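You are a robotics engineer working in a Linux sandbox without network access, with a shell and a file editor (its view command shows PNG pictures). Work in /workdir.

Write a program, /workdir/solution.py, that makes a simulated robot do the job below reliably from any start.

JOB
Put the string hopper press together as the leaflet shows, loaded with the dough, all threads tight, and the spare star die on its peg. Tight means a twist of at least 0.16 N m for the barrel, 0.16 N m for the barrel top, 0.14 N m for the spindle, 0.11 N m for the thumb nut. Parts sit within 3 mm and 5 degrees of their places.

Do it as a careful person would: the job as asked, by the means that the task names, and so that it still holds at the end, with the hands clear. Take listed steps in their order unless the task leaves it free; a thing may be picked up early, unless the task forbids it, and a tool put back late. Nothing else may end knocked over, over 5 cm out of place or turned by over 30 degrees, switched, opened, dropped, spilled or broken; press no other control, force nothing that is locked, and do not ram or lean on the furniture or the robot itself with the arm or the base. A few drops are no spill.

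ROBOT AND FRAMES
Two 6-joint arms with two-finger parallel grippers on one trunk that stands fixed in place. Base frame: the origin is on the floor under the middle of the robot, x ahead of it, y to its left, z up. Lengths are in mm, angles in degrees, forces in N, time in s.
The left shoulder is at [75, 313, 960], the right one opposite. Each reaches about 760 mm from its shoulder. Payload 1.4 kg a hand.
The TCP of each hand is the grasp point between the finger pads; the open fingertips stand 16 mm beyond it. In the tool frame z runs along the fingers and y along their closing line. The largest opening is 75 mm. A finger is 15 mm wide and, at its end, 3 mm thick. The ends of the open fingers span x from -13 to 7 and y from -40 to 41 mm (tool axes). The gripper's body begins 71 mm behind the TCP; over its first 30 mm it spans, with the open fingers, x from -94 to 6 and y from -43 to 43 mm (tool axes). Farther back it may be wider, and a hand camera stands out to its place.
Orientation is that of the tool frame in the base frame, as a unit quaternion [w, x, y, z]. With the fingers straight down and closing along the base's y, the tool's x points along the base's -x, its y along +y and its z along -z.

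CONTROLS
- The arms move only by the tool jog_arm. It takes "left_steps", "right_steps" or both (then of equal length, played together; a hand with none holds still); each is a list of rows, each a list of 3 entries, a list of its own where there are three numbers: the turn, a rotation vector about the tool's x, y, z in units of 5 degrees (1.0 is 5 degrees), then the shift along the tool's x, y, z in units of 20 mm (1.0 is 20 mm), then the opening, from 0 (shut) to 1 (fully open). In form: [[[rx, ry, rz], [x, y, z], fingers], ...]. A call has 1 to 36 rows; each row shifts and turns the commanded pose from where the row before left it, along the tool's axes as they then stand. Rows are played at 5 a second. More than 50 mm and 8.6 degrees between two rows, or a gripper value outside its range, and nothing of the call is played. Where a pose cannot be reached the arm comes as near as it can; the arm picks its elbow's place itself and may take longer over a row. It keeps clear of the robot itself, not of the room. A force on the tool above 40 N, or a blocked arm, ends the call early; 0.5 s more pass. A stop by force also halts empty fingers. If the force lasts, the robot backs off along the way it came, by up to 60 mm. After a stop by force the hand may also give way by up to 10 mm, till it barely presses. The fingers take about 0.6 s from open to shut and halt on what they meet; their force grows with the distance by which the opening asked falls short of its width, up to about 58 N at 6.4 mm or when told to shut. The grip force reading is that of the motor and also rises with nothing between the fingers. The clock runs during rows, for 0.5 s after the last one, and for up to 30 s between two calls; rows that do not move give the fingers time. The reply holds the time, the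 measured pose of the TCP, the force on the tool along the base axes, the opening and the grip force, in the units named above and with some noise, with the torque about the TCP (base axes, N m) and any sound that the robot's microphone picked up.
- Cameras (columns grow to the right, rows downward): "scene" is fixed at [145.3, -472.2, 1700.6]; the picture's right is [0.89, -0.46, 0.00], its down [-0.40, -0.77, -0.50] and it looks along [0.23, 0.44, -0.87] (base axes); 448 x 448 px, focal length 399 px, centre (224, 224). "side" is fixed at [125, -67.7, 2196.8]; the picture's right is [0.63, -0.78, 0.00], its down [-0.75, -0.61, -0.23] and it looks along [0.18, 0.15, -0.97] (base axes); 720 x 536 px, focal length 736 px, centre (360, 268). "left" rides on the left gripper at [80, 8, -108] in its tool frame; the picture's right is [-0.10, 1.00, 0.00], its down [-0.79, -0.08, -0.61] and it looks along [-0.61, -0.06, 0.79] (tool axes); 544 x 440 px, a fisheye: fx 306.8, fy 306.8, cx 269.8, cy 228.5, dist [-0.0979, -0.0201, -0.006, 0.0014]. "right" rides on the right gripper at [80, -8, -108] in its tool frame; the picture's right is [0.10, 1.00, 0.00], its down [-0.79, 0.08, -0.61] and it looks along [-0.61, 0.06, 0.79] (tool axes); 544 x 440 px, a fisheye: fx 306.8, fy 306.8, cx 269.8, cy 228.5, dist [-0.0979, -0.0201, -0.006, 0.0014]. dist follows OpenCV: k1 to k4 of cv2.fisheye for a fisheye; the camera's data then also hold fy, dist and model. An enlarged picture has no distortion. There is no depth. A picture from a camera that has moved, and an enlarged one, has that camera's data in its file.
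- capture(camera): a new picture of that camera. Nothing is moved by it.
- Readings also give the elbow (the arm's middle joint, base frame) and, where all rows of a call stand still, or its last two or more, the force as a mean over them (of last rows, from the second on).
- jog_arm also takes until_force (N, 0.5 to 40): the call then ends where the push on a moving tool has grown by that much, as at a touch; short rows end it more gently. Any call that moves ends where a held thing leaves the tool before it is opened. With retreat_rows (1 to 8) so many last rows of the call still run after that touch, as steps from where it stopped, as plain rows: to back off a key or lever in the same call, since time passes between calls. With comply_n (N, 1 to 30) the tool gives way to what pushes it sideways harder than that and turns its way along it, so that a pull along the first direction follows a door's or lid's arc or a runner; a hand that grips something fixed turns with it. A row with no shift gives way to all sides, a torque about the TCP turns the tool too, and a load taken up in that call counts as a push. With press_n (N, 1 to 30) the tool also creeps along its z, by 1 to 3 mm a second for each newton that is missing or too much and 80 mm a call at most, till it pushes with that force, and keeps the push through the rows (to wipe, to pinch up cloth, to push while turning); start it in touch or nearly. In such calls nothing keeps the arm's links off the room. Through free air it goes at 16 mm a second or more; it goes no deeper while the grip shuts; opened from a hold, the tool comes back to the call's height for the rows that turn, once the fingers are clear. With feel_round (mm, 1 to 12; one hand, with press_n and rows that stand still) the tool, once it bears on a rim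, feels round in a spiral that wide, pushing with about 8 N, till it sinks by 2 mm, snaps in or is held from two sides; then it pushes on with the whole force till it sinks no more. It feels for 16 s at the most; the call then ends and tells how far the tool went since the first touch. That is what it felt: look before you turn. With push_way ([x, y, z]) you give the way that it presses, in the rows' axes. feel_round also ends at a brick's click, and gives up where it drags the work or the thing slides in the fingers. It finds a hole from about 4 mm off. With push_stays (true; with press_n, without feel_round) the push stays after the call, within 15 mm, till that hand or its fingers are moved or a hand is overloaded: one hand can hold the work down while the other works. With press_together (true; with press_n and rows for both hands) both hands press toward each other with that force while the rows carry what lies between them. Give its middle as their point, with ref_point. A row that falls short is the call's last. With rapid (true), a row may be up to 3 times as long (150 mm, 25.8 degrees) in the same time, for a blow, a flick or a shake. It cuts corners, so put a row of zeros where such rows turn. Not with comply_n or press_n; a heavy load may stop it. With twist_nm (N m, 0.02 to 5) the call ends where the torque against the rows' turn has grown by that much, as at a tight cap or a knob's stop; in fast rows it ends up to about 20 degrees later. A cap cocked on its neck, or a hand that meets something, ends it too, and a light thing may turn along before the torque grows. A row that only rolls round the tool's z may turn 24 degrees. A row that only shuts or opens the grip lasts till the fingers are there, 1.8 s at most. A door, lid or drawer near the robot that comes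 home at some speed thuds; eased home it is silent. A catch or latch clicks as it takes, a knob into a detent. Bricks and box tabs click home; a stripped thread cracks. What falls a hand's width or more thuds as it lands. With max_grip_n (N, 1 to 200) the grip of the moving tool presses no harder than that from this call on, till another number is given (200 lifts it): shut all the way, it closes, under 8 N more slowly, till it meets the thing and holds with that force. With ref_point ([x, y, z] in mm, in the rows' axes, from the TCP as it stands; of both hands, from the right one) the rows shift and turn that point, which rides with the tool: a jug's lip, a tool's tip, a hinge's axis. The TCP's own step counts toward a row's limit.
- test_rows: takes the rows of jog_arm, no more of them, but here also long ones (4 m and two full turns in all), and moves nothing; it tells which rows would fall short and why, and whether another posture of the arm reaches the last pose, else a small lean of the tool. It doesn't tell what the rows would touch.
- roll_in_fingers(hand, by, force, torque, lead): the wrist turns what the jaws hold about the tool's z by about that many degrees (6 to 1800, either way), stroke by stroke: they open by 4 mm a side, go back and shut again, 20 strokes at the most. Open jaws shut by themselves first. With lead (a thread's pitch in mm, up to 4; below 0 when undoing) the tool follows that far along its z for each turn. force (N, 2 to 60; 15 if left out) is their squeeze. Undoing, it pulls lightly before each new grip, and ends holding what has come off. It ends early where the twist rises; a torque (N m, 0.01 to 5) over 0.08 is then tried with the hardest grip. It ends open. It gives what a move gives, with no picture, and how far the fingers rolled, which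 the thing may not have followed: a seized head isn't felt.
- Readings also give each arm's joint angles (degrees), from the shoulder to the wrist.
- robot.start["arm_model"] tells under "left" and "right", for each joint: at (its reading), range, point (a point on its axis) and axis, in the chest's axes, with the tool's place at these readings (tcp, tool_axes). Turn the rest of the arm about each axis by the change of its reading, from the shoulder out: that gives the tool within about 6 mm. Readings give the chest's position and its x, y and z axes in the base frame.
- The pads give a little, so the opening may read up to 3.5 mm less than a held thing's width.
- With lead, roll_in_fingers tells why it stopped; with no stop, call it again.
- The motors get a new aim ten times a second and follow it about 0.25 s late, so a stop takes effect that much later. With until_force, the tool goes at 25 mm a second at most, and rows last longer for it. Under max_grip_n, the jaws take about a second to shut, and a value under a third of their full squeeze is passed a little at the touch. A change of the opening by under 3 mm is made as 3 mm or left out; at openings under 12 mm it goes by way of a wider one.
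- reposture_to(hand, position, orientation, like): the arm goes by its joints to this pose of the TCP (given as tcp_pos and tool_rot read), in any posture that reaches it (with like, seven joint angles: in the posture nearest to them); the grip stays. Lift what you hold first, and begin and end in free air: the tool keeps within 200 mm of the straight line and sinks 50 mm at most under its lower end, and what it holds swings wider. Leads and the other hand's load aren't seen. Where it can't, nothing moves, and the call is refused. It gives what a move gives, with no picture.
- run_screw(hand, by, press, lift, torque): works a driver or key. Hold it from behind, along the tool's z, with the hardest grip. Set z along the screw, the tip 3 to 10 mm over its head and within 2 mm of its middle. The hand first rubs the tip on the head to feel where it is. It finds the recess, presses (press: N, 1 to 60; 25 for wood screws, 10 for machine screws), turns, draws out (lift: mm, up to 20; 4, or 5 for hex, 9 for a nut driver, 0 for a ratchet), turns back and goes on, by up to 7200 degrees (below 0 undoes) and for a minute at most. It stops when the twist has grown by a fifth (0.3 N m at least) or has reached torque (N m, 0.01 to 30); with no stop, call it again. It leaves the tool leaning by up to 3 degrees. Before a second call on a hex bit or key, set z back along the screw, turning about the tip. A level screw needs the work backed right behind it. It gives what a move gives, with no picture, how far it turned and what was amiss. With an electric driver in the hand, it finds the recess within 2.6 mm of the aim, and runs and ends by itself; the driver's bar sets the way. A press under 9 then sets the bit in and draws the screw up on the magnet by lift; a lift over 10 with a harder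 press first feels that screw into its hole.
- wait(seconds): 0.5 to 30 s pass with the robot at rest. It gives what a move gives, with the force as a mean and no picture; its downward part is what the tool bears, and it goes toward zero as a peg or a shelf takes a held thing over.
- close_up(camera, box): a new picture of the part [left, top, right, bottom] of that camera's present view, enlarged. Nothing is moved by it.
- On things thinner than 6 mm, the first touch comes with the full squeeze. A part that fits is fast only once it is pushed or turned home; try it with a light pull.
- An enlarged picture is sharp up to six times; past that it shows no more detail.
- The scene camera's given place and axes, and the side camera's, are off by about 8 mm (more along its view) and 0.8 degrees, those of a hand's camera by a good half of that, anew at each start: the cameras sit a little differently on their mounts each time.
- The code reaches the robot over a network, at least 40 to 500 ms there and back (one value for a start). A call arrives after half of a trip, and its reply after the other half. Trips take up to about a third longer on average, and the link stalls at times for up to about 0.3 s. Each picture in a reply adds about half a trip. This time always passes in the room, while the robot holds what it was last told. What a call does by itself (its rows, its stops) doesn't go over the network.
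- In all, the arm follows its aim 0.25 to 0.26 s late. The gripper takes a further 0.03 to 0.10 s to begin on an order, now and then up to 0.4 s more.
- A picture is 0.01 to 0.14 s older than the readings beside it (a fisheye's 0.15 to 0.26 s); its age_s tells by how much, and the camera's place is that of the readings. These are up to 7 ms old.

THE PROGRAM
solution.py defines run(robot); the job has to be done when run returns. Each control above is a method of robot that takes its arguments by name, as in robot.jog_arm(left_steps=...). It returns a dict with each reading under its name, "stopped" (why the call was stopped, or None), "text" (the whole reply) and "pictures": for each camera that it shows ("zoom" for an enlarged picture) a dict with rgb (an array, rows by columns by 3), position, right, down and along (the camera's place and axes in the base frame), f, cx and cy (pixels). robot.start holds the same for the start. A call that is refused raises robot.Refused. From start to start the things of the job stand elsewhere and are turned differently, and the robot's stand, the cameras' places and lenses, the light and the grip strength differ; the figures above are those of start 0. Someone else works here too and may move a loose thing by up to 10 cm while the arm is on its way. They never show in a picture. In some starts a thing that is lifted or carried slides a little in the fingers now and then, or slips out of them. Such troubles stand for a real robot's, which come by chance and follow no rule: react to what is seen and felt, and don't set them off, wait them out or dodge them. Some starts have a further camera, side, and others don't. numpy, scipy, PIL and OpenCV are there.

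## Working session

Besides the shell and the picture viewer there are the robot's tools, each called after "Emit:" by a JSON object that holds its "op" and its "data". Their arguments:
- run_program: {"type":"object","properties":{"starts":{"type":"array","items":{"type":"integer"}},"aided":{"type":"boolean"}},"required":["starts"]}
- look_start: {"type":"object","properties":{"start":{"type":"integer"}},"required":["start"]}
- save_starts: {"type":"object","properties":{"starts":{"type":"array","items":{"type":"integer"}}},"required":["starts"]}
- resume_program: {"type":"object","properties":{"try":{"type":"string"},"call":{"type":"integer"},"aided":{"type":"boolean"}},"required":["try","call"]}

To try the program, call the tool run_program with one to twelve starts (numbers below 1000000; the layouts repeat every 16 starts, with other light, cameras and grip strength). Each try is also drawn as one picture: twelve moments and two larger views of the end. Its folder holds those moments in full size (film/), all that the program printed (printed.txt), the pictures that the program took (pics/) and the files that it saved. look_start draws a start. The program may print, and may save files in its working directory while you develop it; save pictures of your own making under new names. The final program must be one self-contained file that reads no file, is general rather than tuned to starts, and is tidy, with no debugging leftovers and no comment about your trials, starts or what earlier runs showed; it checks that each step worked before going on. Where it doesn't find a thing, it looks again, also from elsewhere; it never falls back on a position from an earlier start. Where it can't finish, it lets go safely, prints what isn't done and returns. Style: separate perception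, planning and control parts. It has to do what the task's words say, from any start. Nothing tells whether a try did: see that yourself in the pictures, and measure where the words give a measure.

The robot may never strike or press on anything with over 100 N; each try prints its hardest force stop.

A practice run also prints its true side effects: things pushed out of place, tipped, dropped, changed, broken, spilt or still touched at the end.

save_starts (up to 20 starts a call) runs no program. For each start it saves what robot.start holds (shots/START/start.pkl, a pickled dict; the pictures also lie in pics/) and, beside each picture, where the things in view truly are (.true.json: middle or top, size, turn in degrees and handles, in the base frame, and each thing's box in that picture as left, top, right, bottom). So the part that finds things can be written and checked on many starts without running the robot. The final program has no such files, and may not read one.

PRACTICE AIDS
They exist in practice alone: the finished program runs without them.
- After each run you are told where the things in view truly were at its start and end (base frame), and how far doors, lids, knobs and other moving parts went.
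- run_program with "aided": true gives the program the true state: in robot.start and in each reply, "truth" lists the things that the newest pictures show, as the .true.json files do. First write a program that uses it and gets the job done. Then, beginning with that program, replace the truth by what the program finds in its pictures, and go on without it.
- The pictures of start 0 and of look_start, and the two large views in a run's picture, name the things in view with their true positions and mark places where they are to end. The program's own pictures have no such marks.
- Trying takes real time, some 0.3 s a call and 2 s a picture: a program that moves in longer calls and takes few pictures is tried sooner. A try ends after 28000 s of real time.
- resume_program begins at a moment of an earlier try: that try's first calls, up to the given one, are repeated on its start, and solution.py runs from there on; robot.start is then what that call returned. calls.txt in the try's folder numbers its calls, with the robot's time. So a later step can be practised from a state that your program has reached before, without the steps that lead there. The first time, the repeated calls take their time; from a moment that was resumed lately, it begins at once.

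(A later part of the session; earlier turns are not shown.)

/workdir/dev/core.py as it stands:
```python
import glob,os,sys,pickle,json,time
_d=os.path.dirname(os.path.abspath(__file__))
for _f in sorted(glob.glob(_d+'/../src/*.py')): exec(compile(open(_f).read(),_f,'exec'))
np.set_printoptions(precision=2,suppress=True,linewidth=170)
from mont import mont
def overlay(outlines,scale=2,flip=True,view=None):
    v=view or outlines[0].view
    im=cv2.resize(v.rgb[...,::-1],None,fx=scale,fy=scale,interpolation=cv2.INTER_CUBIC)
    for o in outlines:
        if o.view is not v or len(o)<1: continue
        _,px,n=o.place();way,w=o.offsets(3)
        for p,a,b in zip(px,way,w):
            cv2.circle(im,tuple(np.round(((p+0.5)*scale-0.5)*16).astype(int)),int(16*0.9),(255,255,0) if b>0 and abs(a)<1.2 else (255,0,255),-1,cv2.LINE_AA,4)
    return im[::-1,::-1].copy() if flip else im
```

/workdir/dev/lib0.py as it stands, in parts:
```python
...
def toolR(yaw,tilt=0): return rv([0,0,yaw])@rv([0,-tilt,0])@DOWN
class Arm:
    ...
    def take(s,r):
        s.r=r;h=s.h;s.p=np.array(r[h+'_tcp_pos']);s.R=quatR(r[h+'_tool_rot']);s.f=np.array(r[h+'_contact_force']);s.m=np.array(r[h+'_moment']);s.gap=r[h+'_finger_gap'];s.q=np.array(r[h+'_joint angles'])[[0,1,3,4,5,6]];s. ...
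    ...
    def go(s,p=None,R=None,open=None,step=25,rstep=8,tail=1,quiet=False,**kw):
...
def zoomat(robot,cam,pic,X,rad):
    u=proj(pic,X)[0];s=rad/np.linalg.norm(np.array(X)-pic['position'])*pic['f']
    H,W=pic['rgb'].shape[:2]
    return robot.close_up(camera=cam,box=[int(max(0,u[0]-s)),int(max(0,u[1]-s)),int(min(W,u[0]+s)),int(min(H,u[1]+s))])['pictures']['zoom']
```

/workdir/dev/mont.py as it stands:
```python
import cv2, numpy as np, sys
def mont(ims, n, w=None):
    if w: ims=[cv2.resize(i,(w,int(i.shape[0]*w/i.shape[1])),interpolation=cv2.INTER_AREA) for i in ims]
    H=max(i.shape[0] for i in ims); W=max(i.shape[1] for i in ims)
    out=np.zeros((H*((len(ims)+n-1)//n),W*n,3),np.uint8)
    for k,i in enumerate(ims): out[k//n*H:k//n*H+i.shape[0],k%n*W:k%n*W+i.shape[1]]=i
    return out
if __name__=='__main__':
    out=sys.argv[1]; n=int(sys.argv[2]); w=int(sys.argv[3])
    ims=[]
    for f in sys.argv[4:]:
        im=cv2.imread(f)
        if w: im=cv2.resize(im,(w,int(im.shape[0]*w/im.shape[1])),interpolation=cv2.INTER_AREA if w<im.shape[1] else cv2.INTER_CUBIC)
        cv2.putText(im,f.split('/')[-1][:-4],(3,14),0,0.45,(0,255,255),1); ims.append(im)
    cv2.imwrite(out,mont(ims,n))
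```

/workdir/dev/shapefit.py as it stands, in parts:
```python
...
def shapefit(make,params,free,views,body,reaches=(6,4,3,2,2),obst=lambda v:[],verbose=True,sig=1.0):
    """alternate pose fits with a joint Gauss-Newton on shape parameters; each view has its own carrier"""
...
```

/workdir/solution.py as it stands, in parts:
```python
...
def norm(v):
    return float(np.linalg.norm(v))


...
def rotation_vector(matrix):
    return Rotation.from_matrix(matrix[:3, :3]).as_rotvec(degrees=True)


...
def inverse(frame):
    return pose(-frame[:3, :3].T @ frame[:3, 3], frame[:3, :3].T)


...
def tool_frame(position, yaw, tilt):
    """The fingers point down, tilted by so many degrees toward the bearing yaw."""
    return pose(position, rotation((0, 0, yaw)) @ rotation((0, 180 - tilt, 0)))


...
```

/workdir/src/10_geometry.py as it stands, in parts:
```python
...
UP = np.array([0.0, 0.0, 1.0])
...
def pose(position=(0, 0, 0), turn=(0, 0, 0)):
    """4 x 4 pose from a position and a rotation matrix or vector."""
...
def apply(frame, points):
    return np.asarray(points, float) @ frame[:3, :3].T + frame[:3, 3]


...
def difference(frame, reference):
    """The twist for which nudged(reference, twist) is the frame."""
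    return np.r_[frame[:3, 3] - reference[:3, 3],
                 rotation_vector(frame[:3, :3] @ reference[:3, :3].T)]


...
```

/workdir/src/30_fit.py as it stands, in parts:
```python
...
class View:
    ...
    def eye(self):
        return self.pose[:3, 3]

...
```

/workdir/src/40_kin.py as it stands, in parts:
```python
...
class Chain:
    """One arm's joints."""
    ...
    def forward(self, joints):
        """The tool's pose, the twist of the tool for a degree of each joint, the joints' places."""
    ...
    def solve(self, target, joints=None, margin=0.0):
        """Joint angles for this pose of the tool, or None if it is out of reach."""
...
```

View /workdir/dev/m.png

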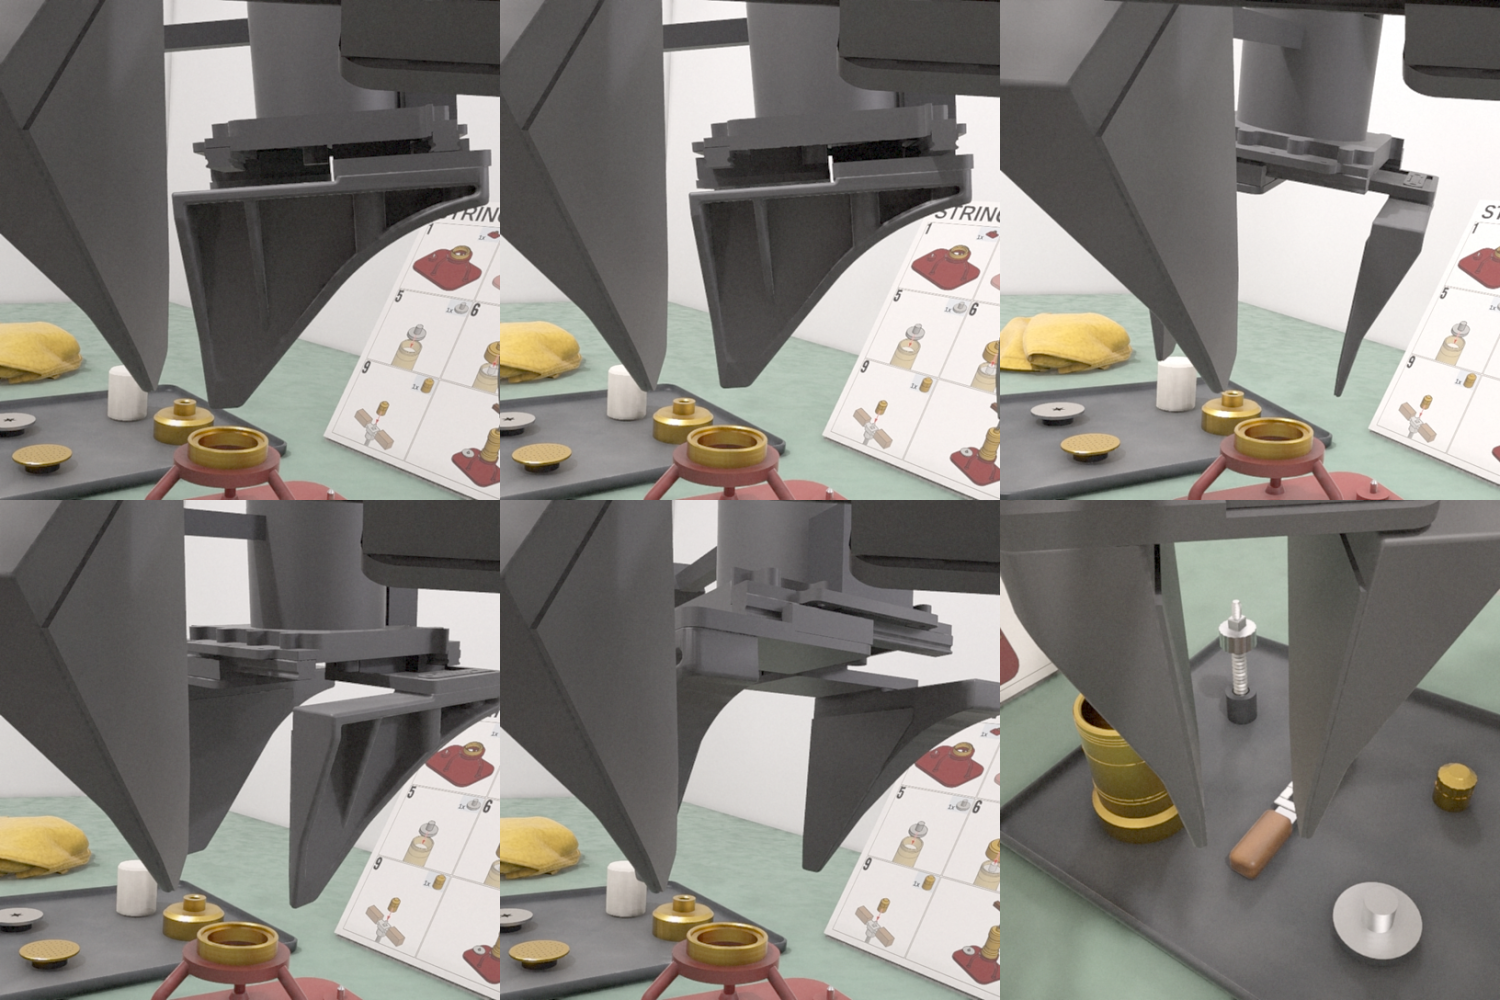

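```bash
cd /workdir; cat > dev/k2.py <<'EOF'
from core import *
out=pickle.load(open('dev/k1.pkl','rb'))
for run,(D,st) in out.items():
  for h in ('left','right'):
    ch=Chain(st['arm_model'][h],pose(st['chest position']))
    E=[d for d in D if d['h']==h and d['sup']>0.8]
    rows=[];Y=[];FR=[];qprev=None
    for d in E:
        q0=np.array(d['r'][h+'_joint angles'])[ch.used];q=ch.solve(d['read'],q0);qc=ch.solve(d['cmd'],q0)
        T,J,P=ch.forward(q);e=difference(d['true'],d['read'])
        # gravity torque basis: point masses on forearm and hand
        ax=J[3:].T
        def tq(c,upto): return np.array([np.dot(ax[j],np.cross(c-P[j],-UP)) if j<upto else 0 for j in range(6)])/100
        th=tq(apply(T,[-40,0,-130]),6);tw=tq(P[3],3);te=tq(P[2],2)
        rows.append(dict(q=q,qc=qc,J=J,T=T,e=e,th=th,tw=tw,te=te,cov=d['cov'],dq=np.linalg.solve(J,e)));FR.append(qc-q)
    print(run,h,'err mean',np.mean([r['e'] for r in rows],0),'sd',np.std([r['e'] for r in rows],0),'meas sd',np.mean([np.diag(r['cov'])**.5 for r in rows],0))
    print('  joint err mean',np.mean([r['dq'] for r in rows],0),'sd',np.std([r['dq'] for r in rows],0),' lag abs p50/p90/max',np.percentile(np.abs(FR),50,0),np.percentile(np.abs(FR),90,0),np.mean(FR,0))
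    def basis(r,kinds):
        J=r['J'];T=r['T'];B=[]
        if 'off' in kinds:B.append(J)
        if 'mount' in kinds:B.append(np.kron(np.eye(2),T[:3,:3]))
        if 'base' in kinds:B.append(np.block([[np.eye(3),np.radians(np.cross(np.eye(3),T[:3,3]-[520,80,720]).T)],[np.zeros((3,3)),np.eye(3)]])[:,[0,1,5]])
        if 'tiltb' in kinds:B.append(np.block([[np.eye(3),np.radians(np.cross(np.eye(3),T[:3,3]-ch.base-UP*919).T)],[np.zeros((3,3)),np.eye(3)]])[:,[2,3,4]])
        if 'sag' in kinds:B+=[(J*r['th'])[:,1:],(J*r['tw'])[:,1:3]]
        if 'sgn' in kinds:B+=[(J*np.tanh(r['th']*10))[:,3:]]
        if 'lag' in kinds:B.append(J*(r['qc']-r['q']))
        if 'scale' in kinds:B.append(J*(r['q']-[0,35,85,50,90,0])/50)
        return np.hstack(B)
    W=np.array([1,1,1,4,4,4.])
    for kinds in (['off','base'],['off','mount','base'],['off','mount','base','sag'],['off','mount','base','sag','sgn'],['off','mount','base','sag','sgn','lag'],['off','mount','base','sag','sgn','scale'],['off','mount','base','sag','sgn','tiltb']):
        A=np.vstack([basis(r,kinds)*W[:,None] for r in rows]);y=np.hstack([r['e']*W for r in rows])
        x=np.linalg.solve(A.T@A+0.01*np.eye(A.shape[1]),A.T@y);res=(y-A@x).reshape(-1,6)/W
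        print('  ',kinds[-1].ljust(6),res.std(0),x if kinds[-1] in('sag','sgn') else x[-6:])
EOF
python3 dev/k2.py
```

```text
006_start0 left err mean [ 4.06  4.94 -2.32  2.04  1.01  2.21] sd [1.41 3.13 1.18 0.67 0.92 0.26] meas sd [0.46 0.49 0.47 0.15 0.13 0.16]
  joint err mean [-0.12  2.12 -2.77  2.37  2.11  1.71] sd [0.46 0.51 1.06 0.72 0.24 0.56]  lag abs p50/p90/max [0.17 0.8  0.69 0.43 0.41 0.4 ] [0.34 1.09 0.97 0.82 0.76 0.72] [-0.    0.39 -0.37  0.02  0.18  0.16]
   base   [1.31 2.09 1.   0.29 0.09 0.17] [ 1.5   2.12  1.8   9.42 -4.46 -0.22]
   base   [0.54 1.13 0.52 0.16 0.08 0.17] [-0.33 -0.35 -1.73  7.54 -3.59 -0.27]
   sag    [0.49 1.1  0.47 0.16 0.06 0.17] [ 0.15 -0.65  1.26  1.57  1.99  0.41 -2.61  1.76  0.45 -0.31 -0.32 -1.75  8.26 -3.94 -0.25 -0.04  0.12  0.18 -0.3   0.52  0.16 -0.35]
   sgn    [0.51 1.11 0.45 0.13 0.07 0.17] [ 0.15 -0.57  1.16  1.4   2.01  0.4  -2.75  1.76  0.51 -0.29 -0.35 -1.75  8.12 -3.87 -0.23 -0.11  0.23 -0.01 -3.43  0.01  0.22 -0.46  0.29  0.5   0.12]
   lag    [0.37 0.53 0.42 0.12 0.06 0.09] [-0.72 -0.05 -0.03 -0.07 -0.23 -0.13]
   scale  [0.51 1.08 0.46 0.13 0.07 0.17] [-0.24 -0.3   0.04  0.12  0.9  -0.09]
   tiltb  [0.4  1.02 0.37 0.09 0.06 0.16] [ 0.03  0.41 -0.74  0.02  0.23  0.32]
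006_start0 right err mean [ 0.31 -9.3   0.81 -1.84  0.37 -0.72] sd [1.59 1.55 1.67 0.15 0.3  0.22] meas sd [0.44 0.45 0.37 0.13 0.09 0.14]
  joint err mean [-0.41  0.14 -0.96  2.37  1.24 -0.27] sd [0.28 0.62 1.24 0.66 0.26 0.35]  lag abs p50/p90/max [0.21 0.91 0.53 0.4  0.35 0.32] [0.41 1.23 1.04 0.75 0.61 0.51] [-0.06  0.18 -0.29  0.1  -0.01  0.03]
   base   [2.1  1.86 1.29 0.13 0.12 0.24] [1.77 1.56 0.47 0.23 0.08 0.67]
   base   [0.83 1.05 0.94 0.1  0.07 0.24] [0.41 0.17 0.72 3.93 3.17 0.5 ]
   sag    [0.83 1.03 0.91 0.1  0.07 0.24] [-0.08 -0.71  0.3   0.83  1.23 -0.19  3.04 -1.11 -6.1   0.36  0.25  0.66  4.15  3.36  0.47 -0.15  0.47 -0.08 -0.7  -0.9   0.26 -0.36]
   sgn    [0.83 1.01 0.91 0.1  0.07 0.24] [-0.08 -0.74  0.41  1.04  1.23 -0.18  3.21 -1.1  -6.05  0.37  0.28  0.66  4.22  3.41  0.48 -0.14  0.42  0.05 -2.92 -0.06  0.25 -0.33 -0.29  0.31 -0.64]
   lag    [0.63 0.67 0.71 0.09 0.07 0.2 ] [-0.52 -0.06  0.03  0.05 -0.15 -0.19]
   scale  [0.83 0.99 0.9  0.09 0.06 0.24] [-0.22  0.62  0.1   0.06 -0.51 -0.31]
   tiltb  [0.76 0.93 0.5  0.09 0.05 0.21] [ 0.03  0.26 -0.44 -0.22  0.46  0.27]
006_start2 left err mean [ 3.24  5.36 -2.15  4.13  0.33 -4.29] sd [2.79 2.69 1.14 0.61 0.94 0.46] meas sd [0.59 0.54 0.48 0.15 0.18 0.18]
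  joint err mean [ 0.42  2.35 -3.41  3.18  2.08 -4.91] sd [0.37 0.61 1.33 0.92 0.32 0.35]  lag abs p50/p90/max [0.2  0.81 0.75 0.63 0.4  0.32] [0.37 1.16 1.26 0.93 0.56 0.62] [-0.02  0.39 -0.4   0.22 -0.02  0.06]
   base   [1.25 1.17 0.78 0.22 0.24 0.16] [ 2.22  2.1  -4.68  7.08 -3.41 -0.27]
   base   [0.56 1.   0.72 0.1  0.09 0.17] [-0.38  0.36  1.15  7.53 -3.63 -0.4 ]
   sag    [0.51 1.   0.7  0.1  0.09 0.16] [ 0.62 -0.14  0.81  1.6   1.96 -3.28  0.33  2.82 -0.18 -0.37  0.41  1.11  7.83 -3.77 -0.39 -0.19  0.03  0.33 -0.51 -1.1   0.25 -0.29]
   sgn    [0.51 0.98 0.7  0.1  0.09 0.16] [ 0.62 -0.14  0.88  1.53  1.96 -3.27  0.37  2.82 -0.22 -0.38  0.43  1.11  7.85 -3.78 -0.4  -0.18  0.03  0.23  0.57 -0.06  0.24 -0.31  0.09 -0.19 -0.57]
   lag    [0.28 0.51 0.7  0.08 0.09 0.1 ] [-0.63 -0.05 -0.03 -0.03 -0.19 -0.13]
   scale  [0.5  0.96 0.7  0.11 0.09 0.16] [-0.04  0.32 -0.03  0.14 -1.21  0.04]
   tiltb  [0.5  0.93 0.42 0.09 0.08 0.15] [-0.02  0.52 -0.8   0.26 -0.2  -0.24]
006_start2 right err mean [ 3.75 -4.84 -6.62 -2.56  2.32 -1.1 ] sd [5.   2.46 1.79 0.52 0.73 0.16] meas sd [0.56 0.59 0.46 0.18 0.17 0.15]
  joint err mean [-0.54  3.38 -4.67  4.56  0.78  0.28] sd [0.56 1.22 2.34 1.32 0.19 0.65]  lag abs p50/p90/max [0.26 0.8  0.58 0.47 0.46 0.44] [0.37 1.27 1.18 1.03 0.69 0.76] [-0.04  0.14 -0.37  0.38 -0.11 -0.11]
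   base   [2.91 1.58 1.71 0.12 0.21 0.17] [ 2.83  0.67  0.15 11.58  9.5  -0.16]
   base   [0.96 1.19 1.38 0.11 0.08 0.17] [ 0.07 -0.31 -1.22  8.84  7.12  0.46]
   sag    [0.85 1.12 1.17 0.09 0.09 0.17] [-0.96 -0.38  1.86  3.96  0.82  1.7  -2.85  3.98  2.96 -0.01 -0.28 -1.36  8.7   7.    0.48 -0.64  2.11 -1.11 -0.15  1.21  0.85 -3.2 ]
   sgn    [0.84 1.09 1.16 0.11 0.09 0.17] [-0.96 -0.39  1.92  3.39  0.84  1.71 -3.03  4.01  2.95 -0.02 -0.33 -1.37  8.74  7.03  0.48 -0.63  2.02 -1.06 -2.48  0.06  0.84 -3.13  0.57  0.41  0.62]
   lag    [0.54 0.69 1.16 0.1  0.1  0.13] [-0.57 -0.03 -0.05 -0.   -0.17 -0.07]
   scale  [0.84 1.06 1.15 0.1  0.09 0.17] [-0.22  0.46  0.04  0.14 -1.74 -0.03]
   tiltb  [0.76 0.93 0.63 0.09 0.07 0.12] [ 0.11  0.8  -1.69  0.25  0.28  1.11]
```

```bash
cd /workdir
cat > dev/e5.py <<'EOF'
def run(robot):
    A=Arm(robot,'right');ch=Chain(robot.start['arm_model']['right'],pose(robot.start['chest position']));log=[]
    A.go([380,-50,930],toolR(35,15),tail=2,quiet=True)
    q0=ch.solve(pose(A.cp,A.cR))
    seq=np.r_[np.arange(0,2.4,.12),np.arange(2.4,-2.4,-.12),np.arange(-2.4,0,.12)]
    for s in list(seq)+[0,0,0]:
        qc=q0+s*np.array([.5,1,1,1,1,1]);T=ch.forward(qc)[0]
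        A.go(T[:3,3],T[:3,:3],tail=0,quiet=True);log.append((qc,ch.solve(pose(A.p,A.R),qc),A.q,A.f,A.m,A.r['clock']))
    for i in range(3):
        A.take(robot.wait(seconds=3));log.append((qc,ch.solve(pose(A.p,A.R),qc),A.q,A.f,A.m,A.r['clock']))
    pickle.dump(log,open('log.pkl','wb'))
EOF
cat src/00* src/10* src/20* src/30* src/40* dev/lib0.py dev/e5.py > solution.py; python3 -c "import matplotlib; print(matplotlib.__version__)"
```

```text
Traceback (most recent call last):
  File "<string>", line 1, in <module>
    import matplotlib; print(matplotlib.__version__)
    ^^^^^^^^^^^^^^^^^
ModuleNotFoundError: No module named 'matplotlib'
```

Emit:
{"op": "run_program", "data": {"starts": [2]}}

```text
start 2: the program ran to its end; ended at 79 s after 87 calls; force stops 0; side effects: none; picture: runs/007_start2/film.png
truly, at the start (base frame, mm): press stand middle [490.0, 51.0, 761.0], turned 75.0 degrees; brass die middle [410.0, 252.0, 735.0], turned -91.0 degrees; star die middle [411.0, 357.0, 735.0], turned -91.0 degrees; dough roll middle [603.0, 370.0, 751.0], turned 15.0 degrees; piston middle [386.0, -156.0, 736.0], turned -92.0 degrees; cross handle middle [459.0, -208.0, 731.0], turned -92.0 degrees; barrel middle [541.0, -160.0, 765.0], turned -92.0 degrees; barrel top middle [563.0, 277.0, 742.0], turned 123.0 degrees; spindle middle [538.0, -265.0, 769.0], turned -92.0 degrees; thumb nut middle [383.0, -260.0, 736.0], turned -92.0 degrees; parts tray middle [459.0, -218.0, 733.0], turned -92.0 degrees; parts tray middle [476.0, 311.0, 727.0], turned -91.0 degrees; yellow t-shirt middle [532.0, 650.0, 742.0], its own corners (two of the hem, then the upper outer ends) [[481.0, 626.0, 723.0], [536.0, 656.0, 722.0], [565.0, 588.0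, 721.0], [488.0, 765.0, 721.0]], the middle of its top edge [578.0, 685.0, 722.0], 22% lying open
truly, at the end (base frame, mm): press stand middle [490.0, 51.0, 761.0], turned 75.0 degrees; brass die middle [410.0, 252.0, 735.0], turned -91.0 degrees; star die middle [411.0, 357.0, 735.0], turned -91.0 degrees; dough roll middle [603.0, 370.0, 751.0], turned 15.0 degrees; piston middle [386.0, -156.0, 736.0], turned -92.0 degrees; cross handle middle [459.0, -208.0, 731.0], turned -92.0 degrees; barrel middle [541.0, -160.0, 765.0], turned -92.0 degrees; barrel top middle [563.0, 277.0, 742.0], turned 123.0 degrees; spindle middle [538.0, -265.0, 769.0], turned -92.0 degrees; thumb nut middle [383.0, -260.0, 736.0], turned -92.0 degrees; parts tray middle [459.0, -218.0, 733.0], turned -92.0 degrees; parts tray middle [476.0, 311.0, 727.0], turned -91.0 degrees; yellow t-shirt middle [532.0, 650.0, 742.0], its own corners (two of the hem, then the upper outer ends) [[481.0, 626.0, 723.0], [536.0, 656.0, 722.0], [565.0, 588.0, 721.0], [488.0, 765.0, 721.0]], the middle of its top edge [578.0, 685.0, 722.0], 22% lying open; leaflet middle [816.0, -27.0, 853.0], turned -88.0 degrees
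```

```bash
cd /workdir; python3 - <<'EOF'
import pickle,glob,numpy as np,cv2
np.set_printoptions(precision=2,suppress=True,linewidth=170)
L=pickle.load(open(sorted(glob.glob('runs/*/log.pkl'))[-1],'rb'))
qc=np.array([l[0] for l in L]);q=np.array([l[1] for l in L]);qr=np.array([l[2] for l in L])
im=np.full((700,1050,3),255,np.uint8)
for j in range(6):
    o=np.array([175+350*(j%3),175+350*(j//3)]);cv2.line(im,o+[-170,170],o+[170,-170],(200,200,200))
    for k in range(-2,3): cv2.line(im,o+[60*k,-170],o+[60*k,170],(230,230,230));cv2.line(im,o+[-170,60*k],o+[170,60*k],(230,230,230))
    P=(o+np.c_[qc[:,j]-qc[0,j],-(q[:,j]-qc[0,j])]*60).astype(np.int32);cv2.polylines(im,[P],False,(255,0,0))
    for p in P: cv2.circle(im,p,2,(0,0,255),-1)
cv2.imwrite('dev/m.png',im);print((q-qc)[-8:]);print(np.abs(q-qr).max(0),L[-1][-1])
EOF
```

```text
[[-0.27 -0.31 -0.58 -0.06 -0.23 -0.28]
 [-0.28 -0.39 -0.53 -0.12 -0.3  -0.32]
 [-0.33 -0.57 -0.42 -0.39 -0.28 -0.23]
 [-0.29 -0.44 -0.57 -0.22 -0.2  -0.2 ]
 [-0.29 -0.44 -0.55 -0.24 -0.2  -0.2 ]
 [-0.26 -0.48 -0.45 -0.3  -0.19 -0.17]
 [-0.26 -0.34 -0.62 -0.15 -0.23 -0.13]
 [-0.24 -0.38 -0.51 -0.23 -0.24 -0.25]]
[0.11 0.13 0.22 0.18 0.16 0.15] 79.0
```

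View /workdir/dev/m.png

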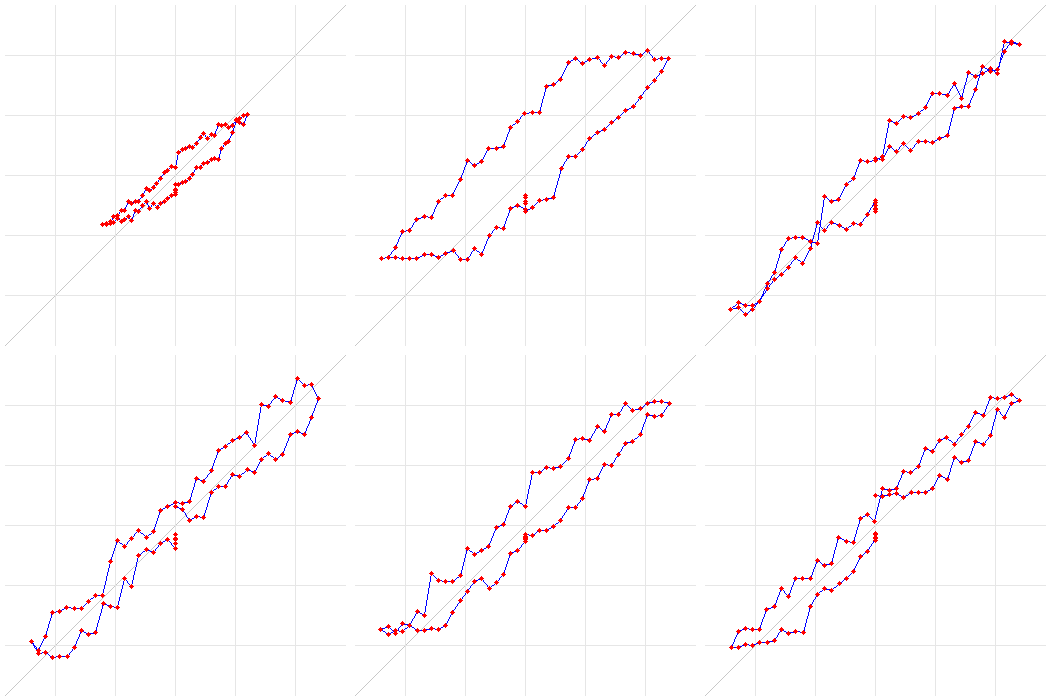

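```bash
cd /workdir; cat >> dev/lib0.py <<'EOF'
def play(A,frames,**kw):
    rows=[];c=pose(A.cp,A.cR)
    for f in frames:
        d=inverse(c)@f;rows.append([(rotation_vector(d)/5).tolist(),(d[:3,3]/20).tolist(),A.open]);c=f
    A.take(A.robot.jog_arm(**{A.h+'_steps':rows},**kw));A.cp=c[:3,3];A.cR=c[:3,:3]
EOF
cat > dev/e6.py <<'EOF'
def run(robot):
    A=Arm(robot,'right');ch=Chain(robot.start['arm_model']['right'],pose(robot.start['chest position']));rng=np.random.default_rng(0)
    DB=np.array([.3,.9,.7,.5,.45,.4]);res={}
    for mode in ('int','d1.5','d2.2','d3','w2.2','pulse'):
        rng=np.random.default_rng(0);E=[]
        for k in range(5):
            T=tool_frame(np.array([380,-50,930])+rng.normal(size=3)*20,35+rng.normal()*15,15)
            A.go(T[:3,3],T[:3,:3],tail=0,quiet=True);qd=ch.solve(T);qc=qd.copy();e=[]
            for it in range(6):
                now=pose(A.p,A.R);J=ch.forward(qd)[1];err=difference(T,now);dq=np.linalg.solve(J,err)
                if mode=='int':
                    qc=qc+0.7*dq;play(A,[ch.forward(qc)[0]]*2)
                elif mode=='pulse':
                    qc=qd+(qc-qd)*0;amp=np.sign(dq)*DB*1.2*(np.abs(dq)>.06)+dq*1.5
                    play(A,[ch.forward(qc+amp)[0],ch.forward(qc)[0],ch.forward(qc)[0]])
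                else:
                    a=DB*float(mode[1:])
                    if it:qc=qc+0.9*dq
                    seq=[(-1)**i*(1-i/14) for i in range(12)] if mode[0]=='d' else [(-1)**(i//2)*(0.8-i/24) for i in range(16)]
                    play(A,[ch.forward(qc+a*s)[0] for s in seq+[0]])
                e.append(difference(T,pose(A.p,A.R)))
            E.append(e)
        E=np.array(E);res[mode]=E
        print(mode,'xy',np.sqrt((E[...,:2]**2).sum(-1).mean(0)),'z',np.sqrt((E[...,2]**2).mean(0)),'rot',np.sqrt((E[...,3:]**2).sum(-1).mean(0)))
    pickle.dump(res,open('log.pkl','wb'))
EOF
cat src/00* src/10* src/20* src/30* src/40* dev/lib0.py dev/e6.py > solution.py
```

```text
(no output)
```

Emit:
{"op": "run_program", "data": {"starts": [2], "aided": true}}

```text
start 2: the program crashed; ended at 139 s after 72 calls; force stops 0; side effects: none; picture: runs/008_start2/film.png
truly, at the start (base frame, mm): press stand middle [490.0, 51.0, 761.0], turned 75.0 degrees; brass die middle [410.0, 252.0, 735.0], turned -91.0 degrees; star die middle [411.0, 357.0, 735.0], turned -91.0 degrees; dough roll middle [603.0, 370.0, 751.0], turned 15.0 degrees; piston middle [386.0, -156.0, 736.0], turned -92.0 degrees; cross handle middle [459.0, -208.0, 731.0], turned -92.0 degrees; barrel middle [541.0, -160.0, 765.0], turned -92.0 degrees; barrel top middle [563.0, 277.0, 742.0], turned 123.0 degrees; spindle middle [538.0, -265.0, 769.0], turned -92.0 degrees; thumb nut middle [383.0, -260.0, 736.0], turned -92.0 degrees; parts tray middle [459.0, -218.0, 733.0], turned -92.0 degrees; parts tray middle [476.0, 311.0, 727.0], turned -91.0 degrees; yellow t-shirt middle [532.0, 650.0, 742.0], its own corners (two of the hem, then the upper outer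 ends) [[481.0, 626.0, 723.0], [536.0, 656.0, 722.0], [565.0, 588.0, 721.0], [488.0, 765.0, 721.0]], the middle of its top edge [578.0, 685.0, 722.0], 22% lying open
truly, at the end (base frame, mm): press stand middle [490.0, 51.0, 761.0], turned 75.0 degrees; brass die middle [410.0, 252.0, 735.0], turned -91.0 degrees; star die middle [411.0, 357.0, 735.0], turned -91.0 degrees; dough roll middle [603.0, 370.0, 751.0], turned 15.0 degrees; piston middle [386.0, -156.0, 736.0], turned -92.0 degrees; cross handle middle [459.0, -208.0, 731.0], turned -92.0 degrees; barrel middle [541.0, -160.0, 765.0], turned -92.0 degrees; barrel top middle [563.0, 277.0, 742.0], turned 123.0 degrees; spindle middle [538.0, -265.0, 769.0], turned -92.0 degrees; thumb nut middle [383.0, -260.0, 736.0], turned -92.0 degrees; parts tray middle [459.0, -218.0, 733.0], turned -92.0 degrees; parts tray middle [476.0, 311.0, 727.0], turned -91.0 degrees; yellow t-shirt middle [532.0, 650.0, 742.0], its own corners (two of the hem, then the upper outer ends) [[481.0, 626.0, 723.0], [536.0, 656.0, 722.0], [565.0, 588.0, 721.0], [488.0, 765.0, 721.0]], the middle of its top edge [578.0, 685.0, 722.0], 22% lying open; leaflet middle [816.0, -27.0, 853.0], turned -88.0 degrees
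int xy [0.91 0.9  0.89 0.58 1.02 0.68] z [1.62 0.66 0.66 0.85 0.7  0.72] rot [0.48 0.32 0.3  0.21 0.26 0.18]
d1.5 xy [0.85 1.05 1.2  1.42 1.51 1.22] z [1.89 1.39 1.2  1.55 1.15 1.52] rot [0.28 0.21 0.28 0.41 0.34 0.29]
Traceback (most recent call last):
  File "solution.py", line 638, in run
    play(A,[ch.forward(qc+a*s)[0] for s in seq+[0]])
    ~~~~^^^^^^^^^^^^^^^^^^^^^^^^^^^^^^^^^^^^^^^^^^^^
  File "solution.py", line 618, in play
    A.take(A.robot.jog_arm(**{A.h+'_steps':rows},**kw));A.cp=c[:3,3];A.cR=c[:3,:3]
           ~~~~~~~~~~~~~~~^^^^^^^^^^^^^^^^^^^^^^^^^^^^
Refused: row 2 steps farther than a row can; nothing moved
```

```bash
cd /workdir; cat > dev/e6.py <<'EOF'
def run(robot):
    A=Arm(robot,'right');ch=Chain(robot.start['arm_model']['right'],pose(robot.start['chest position']));rng=np.random.default_rng(0)
    DB=np.array([.3,.9,.7,.5,.45,.4]);res={};WR=np.array([0,0,0,1,1,0.])
    for mode in ('w0','w1','w2','w3','p1','p2','a0.8'):
        rng=np.random.default_rng(0);E=[];Z=[]
        for k in range(5):
            T=tool_frame(np.array([380,-50,930])+rng.normal(size=3)*20,35+rng.normal()*15,15)
            A.go(T[:3,3],T[:3,:3],tail=0,quiet=True);qd=ch.solve(T);qc=qd.copy();e=[];J=ch.forward(qd)[1]
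            qc=qc+0.7*np.linalg.solve(J,difference(T,pose(A.p,A.R)));play(A,[ch.forward(qc)[0]]*2)
            if mode[0]!='a':
                qc=ch.solve(pose(A.p,A.R),qc)+np.array([0,.3,-.3,0,0,0]);play(A,[ch.forward(qc)[0]]*2)
            e.append(difference(T,pose(A.p,A.R)))
            for it in range(6):
                err=difference(T,pose(A.p,A.R));dq=np.linalg.solve(J,err);k=float(mode[1:])
                if mode[0]!='a': dq=np.zeros(6);dq[3:5]=np.linalg.solve(J[:2,3:5],err[:2])
                if mode[0]=='p':
                    play(A,[ch.forward(qc+dq*2+np.sign(dq)*DB*k*(np.abs(dq)>.05))[0],ch.forward(qc+dq)[0]]);qc=qc+dq
                else:
                    qc=qc+0.9*dq;a=DB*k*(WR if mode[0]=='w' else 1)
                    play(A,[ch.forward(qc+a*s)[0] for s in [(-1)**i*(1-i/12) for i in range(8 if k else 1)]+[0]])
                e.append(difference(T,pose(A.p,A.R)))
            E.append(e)
            if mode in('w0','w1'):
                p0=A.p.copy();qn=ch.solve(pose(A.p,A.R),qc);z=[]
                for i in range(8):
                    qc[1]+=0.2;play(A,[ch.forward(qc)[0]]);d=A.p-p0;z.append([d[2],np.linalg.norm(d[:2]-J[:2,1]/J[2,1]*d[2])])
                print('   j2 descent',np.array(z).T.round(1).tolist())
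        E=np.array(E);res[mode]=E
        print(mode,'xy',np.sqrt((E[...,:2]**2).sum(-1).mean(0)),'z',np.sqrt((E[:,-1,2]**2).mean(0)).round(1),'rot',np.sqrt((E[:,-1,3:]**2).sum(-1).mean(0)).round(2))
    pickle.dump(res,open('log.pkl','wb'))
EOF
cat src/00* src/10* src/20* src/30* src/40* dev/lib0.py dev/e6.py > solution.py
```

```text
(no output)
```

Emit:
{"op": "run_program", "data": {"starts": [2], "aided": true}}

```text
start 2: the program ran to its end; ended at 545 s after 390 calls; force stops 0; side effects: none; picture: runs/009_start2/film.png
truly, at the start (base frame, mm): press stand middle [490.0, 51.0, 761.0], turned 75.0 degrees; brass die middle [410.0, 252.0, 735.0], turned -91.0 degrees; star die middle [411.0, 357.0, 735.0], turned -91.0 degrees; dough roll middle [603.0, 370.0, 751.0], turned 15.0 degrees; piston middle [386.0, -156.0, 736.0], turned -92.0 degrees; cross handle middle [459.0, -208.0, 731.0], turned -92.0 degrees; barrel middle [541.0, -160.0, 765.0], turned -92.0 degrees; barrel top middle [563.0, 277.0, 742.0], turned 123.0 degrees; spindle middle [538.0, -265.0, 769.0], turned -92.0 degrees; thumb nut middle [383.0, -260.0, 736.0], turned -92.0 degrees; parts tray middle [459.0, -218.0, 733.0], turned -92.0 degrees; parts tray middle [476.0, 311.0, 727.0], turned -91.0 degrees; yellow t-shirt middle [532.0, 650.0, 742.0], its own corners (two of the hem, then the upper outer ends) [[481.0, 626.0, 723.0], [536.0, 656.0, 722.0], [565.0, 588.0, 721.0], [488.0, 765.0, 721.0]], the middle of its top edge [578.0, 685.0, 722.0], 22% lying open
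truly, at the end (base frame, mm): press stand middle [490.0, 51.0, 761.0], turned 75.0 degrees; brass die middle [410.0, 252.0, 735.0], turned -91.0 degrees; star die middle [411.0, 357.0, 735.0], turned -91.0 degrees; dough roll middle [603.0, 370.0, 751.0], turned 15.0 degrees; piston middle [386.0, -156.0, 736.0], turned -92.0 degrees; cross handle middle [459.0, -208.0, 731.0], turned -92.0 degrees; barrel middle [541.0, -160.0, 765.0], turned -92.0 degrees; barrel top middle [563.0, 277.0, 742.0], turned 123.0 degrees; spindle middle [538.0, -265.0, 769.0], turned -92.0 degrees; thumb nut middle [383.0, -260.0, 736.0], turned -92.0 degrees; parts tray middle [459.0, -218.0, 733.0], turned -92.0 degrees; parts tray middle [476.0, 311.0, 727.0], turned -91.0 degrees; yellow t-shirt middle [532.0, 650.0, 742.0], its own corners (two of the hem, then the upper outer ends) [[481.0, 626.0, 723.0], [536.0, 656.0, 722.0], [565.0, 588.0, 721.0], [488.0, 765.0, 721.0]], the middle of its top edge [578.0, 685.0, 722.0], 22% lying open
   j2 descent [[0.0, -1.2, -1.1, -2.6, -3.8, -5.1, -6.2, -7.8], [0.0, 0.7, 0.6, 0.5, 0.8, 0.9, 1.0, 0.9]]
   j2 descent [[-0.4, -0.4, -0.4, -2.4, -2.6, -6.2, -6.4, -9.7], [1.8, 1.9, 1.9, 2.5, 2.4, 2.7, 2.5, 2.7]]
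   j2 descent [[0.0, -0.1, -0.3, -3.1, -4.2, -4.3, -5.6, -8.8], [0.1, 0.5, 0.5, 0.8, 0.5, 0.6, 1.0, 0.8]]
   j2 descent [[-0.1, -0.1, -1.6, -1.6, -3.6, -5.6, -5.6, -8.1], [0.4, 0.2, 0.4, 0.6, 0.4, 0.7, 0.6, 0.4]]
   j2 descent [[0.0, 0.0, -2.9, -3.8, -4.0, -4.1, -7.8, -7.9], [0.8, 0.6, 0.8, 0.9, 1.2, 1.2, 0.4, 0.6]]
w0 xy [1.28 0.88 0.8  0.5  0.56 0.54 0.66] z 2.1 rot 0.7
   j2 descent [[0.1, -0.1, -2.6, -2.8, -2.8, -6.5, -7.0, -7.2], [1.1, 1.3, 1.7, 1.3, 1.7, 1.6, 1.6, 1.0]]
   j2 descent [[0.1, 0.0, -3.1, -3.1, -3.1, -5.9, -6.9, -7.1], [0.4, 0.1, 1.2, 1.1, 1.1, 0.7, 1.2, 0.5]]
   j2 descent [[-0.1, -1.6, -1.9, -3.5, -4.9, -5.4, -5.5, -9.9], [0.4, 0.4, 0.5, 0.8, 0.6, 0.5, 0.6, 0.4]]
   j2 descent [[0.1, -0.1, -0.4, -0.5, -2.5, -2.7, -5.8, -5.8], [0.1, 0.3, 0.2, 0.4, 0.6, 0.6, 0.3, 0.2]]
   j2 descent [[-0.3, -0.7, -0.6, -0.8, -2.8, -2.6, -6.4, -6.9], [0.3, 0.0, 0.7, 0.4, 0.0, 0.5, 0.9, 0.8]]
w1 xy [1.44 0.63 0.68 0.75 0.8  0.63 0.88] z 1.6 rot 0.72
w2 xy [1.65 1.11 1.01 0.83 0.68 0.79 0.87] z 1.5 rot 0.75
w3 xy [1.91 1.06 0.86 1.23 1.09 1.25 0.85] z 2.6 rot 0.69
p1 xy [3.04 0.62 0.99 0.86 1.02 1.21 1.4 ] z 2.6 rot 0.64
p2 xy [2.71 1.59 3.19 1.98 2.   2.63 2.8 ] z 1.7 rot 0.77
a0.8 xy [1.98 2.32 1.29 0.79 0.89 0.58 1.06] z 1.2 rot 0.29
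```

```bash
cd /workdir
cat > dev/e7.py <<'EOF'
def run(robot):
    arms={h:Arm(robot,h) for h in ('left','right')};F=[];L=arms['left'];Rr=arms['right']
    R=lambda A:{k:v for k,v in A.r.items() if k!='truth'}
    for h,A in arms.items(): A.go([300,420 if h=='left' else -420,980],toolR(0,10),quiet=True,step=40)
    for h,A in arms.items():
        sg=1 if h=='left' else -1
        for op in (1,.55,.2,0):
            A.go([340,80 if h=='left' else 20,860],toolR(-40*sg,-5),open=op,quiet=True,step=40,tail=4)
            z=robot.close_up(camera=h,box=[160,130,360,300] if op>.5 else [205,170,315,270])['pictures']['zoom'];F.append(dict(zoom=z,r=R(A),h=h,of=h))
        A.go([300,420*sg,980],toolR(0,10),open=1,quiet=True,step=40)
    if robot.start['left_tcp_pos'][0]>300:
      Rr.go([320,-140,925],toolR(45,58),quiet=True,step=40,tail=2)
      for yaw,op in ((-45,.4),(-10,.4),(20,.4),(45,.4),(65,.4),(-80,.4),(-115,.4),(-145,.4)):
        L.go([400,-30,880],toolR(yaw,0),open=op,quiet=True,step=40,tail=4)
        pic=robot.capture(camera='right')['pictures']['right']
        z=zoomat(robot,'right',pic,L.p+[0,0,20],60);F.append(dict(zoom=z,r=R(L),h='right',of='left'))
    pickle.dump(F,open('log.pkl','wb'))
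EOF
cat src/00* src/10* src/20* src/30* src/40* dev/lib0.py dev/e7.py > solution.py
```

```text
(no output)
```

Emit:
{"op": "run_program", "data": {"starts": [0,2], "aided": true}}

```text
start 0: the program ran to its end; ended at 59 s after 45 calls; force stops 0; side effects: none; picture: runs/010_start0/film.png
truly, at the start (base frame, mm): press stand middle [520.0, 114.0, 761.0], turned 172.0 degrees; brass die middle [444.0, 320.0, 735.0], turned -93.0 degrees; star die middle [449.0, 424.0, 735.0], turned -93.0 degrees; dough roll middle [569.0, 418.0, 751.0], turned -93.0 degrees; piston middle [403.0, -112.0, 736.0], turned -83.0 degrees; cross handle middle [483.0, -152.0, 731.0], turned -83.0 degrees; barrel middle [556.0, -93.0, 765.0], turned -83.0 degrees; barrel top middle [590.0, 335.0, 742.0], turned -64.0 degrees; spindle middle [569.0, -197.0, 769.0], turned -83.0 degrees; thumb nut middle [416.0, -216.0, 736.0], turned -83.0 degrees; yellow t-shirt middle [532.0, 700.0, 742.0], its own corners (two of the hem, then the upper outer ends) [[481.0, 676.0, 723.0], [536.0, 706.0, 722.0], [565.0, 638.0, 721.0], [488.0, 815.0, 721.0]], the middle of its top edge [578.0, 735.0, 722.0], 22% lying open; parts tray middle [512.0, 376.0, 727.0], turned -93.0 degrees; parts tray middle [484.0, -162.0, 733.0], turned -83.0 degrees
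truly, at the end (base frame, mm): press stand middle [520.0, 114.0, 761.0], turned 172.0 degrees; brass die middle [444.0, 320.0, 735.0], turned -93.0 degrees; star die middle [449.0, 424.0, 735.0], turned -93.0 degrees; dough roll middle [569.0, 418.0, 751.0], turned -93.0 degrees; piston middle [403.0, -112.0, 736.0], turned -83.0 degrees; cross handle middle [483.0, -152.0, 731.0], turned -83.0 degrees; barrel middle [556.0, -93.0, 765.0], turned -83.0 degrees; barrel top middle [590.0, 335.0, 742.0], turned -64.0 degrees; spindle middle [569.0, -197.0, 769.0], turned -83.0 degrees; thumb nut middle [416.0, -216.0, 736.0], turned -83.0 degrees; parts tray middle [484.0, -162.0, 733.0], turned -83.0 degrees; leaflet middle [816.0, 53.0, 853.0], turned -89.0 degrees; parts tray middle [512.0, 376.0, 727.0], turned -93.0 degrees

start 2: the program ran to its end; ended at 28 s after 20 calls; force stops 0; side effects: none; picture: runs/010_start2/film.png
truly, at the start (base frame, mm): press stand middle [490.0, 51.0, 761.0], turned 75.0 degrees; brass die middle [410.0, 252.0, 735.0], turned -91.0 degrees; star die middle [411.0, 357.0, 735.0], turned -91.0 degrees; dough roll middle [603.0, 370.0, 751.0], turned 15.0 degrees; piston middle [386.0, -156.0, 736.0], turned -92.0 degrees; cross handle middle [459.0, -208.0, 731.0], turned -92.0 degrees; barrel middle [541.0, -160.0, 765.0], turned -92.0 degrees; barrel top middle [563.0, 277.0, 742.0], turned 123.0 degrees; spindle middle [538.0, -265.0, 769.0], turned -92.0 degrees; thumb nut middle [383.0, -260.0, 736.0], turned -92.0 degrees; parts tray middle [459.0, -218.0, 733.0], turned -92.0 degrees; parts tray middle [476.0, 311.0, 727.0], turned -91.0 degrees; yellow t-shirt middle [532.0, 650.0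, 742.0], its own corners (two of the hem, then the upper outer ends) [[481.0, 626.0, 723.0], [536.0, 656.0, 722.0], [565.0, 588.0, 721.0], [488.0, 765.0, 721.0]], the middle of its top edge [578.0, 685.0, 722.0], 22% lying open
truly, at the end (base frame, mm): press stand middle [490.0, 51.0, 761.0], turned 75.0 degrees; brass die middle [410.0, 252.0, 735.0], turned -91.0 degrees; star die middle [411.0, 357.0, 735.0], turned -91.0 degrees; dough roll middle [603.0, 370.0, 751.0], turned 15.0 degrees; piston middle [386.0, -156.0, 736.0], turned -92.0 degrees; cross handle middle [459.0, -208.0, 731.0], turned -92.0 degrees; barrel middle [541.0, -160.0, 765.0], turned -92.0 degrees; barrel top middle [563.0, 277.0, 742.0], turned 123.0 degrees; spindle middle [538.0, -265.0, 769.0], turned -92.0 degrees; thumb nut middle [383.0, -260.0, 736.0], turned -92.0 degrees; parts tray middle [476.0, 311.0, 727.0], turned -91.0 degrees; parts tray middle [459.0, -218.0, 733.0], turned -92.0 degrees; yellow t-shirt middle [532.0, 650.0, 742.0], its own corners (two of the hem, then the upper outer ends) [[481.0, 626.0, 723.0], [536.0, 656.0, 722.0], [565.0, 588.0, 721.0], [488.0, 765.0, 721.0]], the middle of its top edge [578.0, 685.0, 722.0], 22% lying open
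```

```bash
cd /workdir; python3 - <<'EOF'
import sys;sys.path.insert(0,'dev')
from core import *
F=pickle.load(open('runs/010_start0/log.pkl','rb'))
cv2.imwrite('dev/m.png',mont([(255*(f['zoom']['rgb'][::-1,::-1,::-1]/255.)**.6).astype(np.uint8) for f in F[:4]+F[8:]],4,400))
EOF
```

```text
(no output)
```

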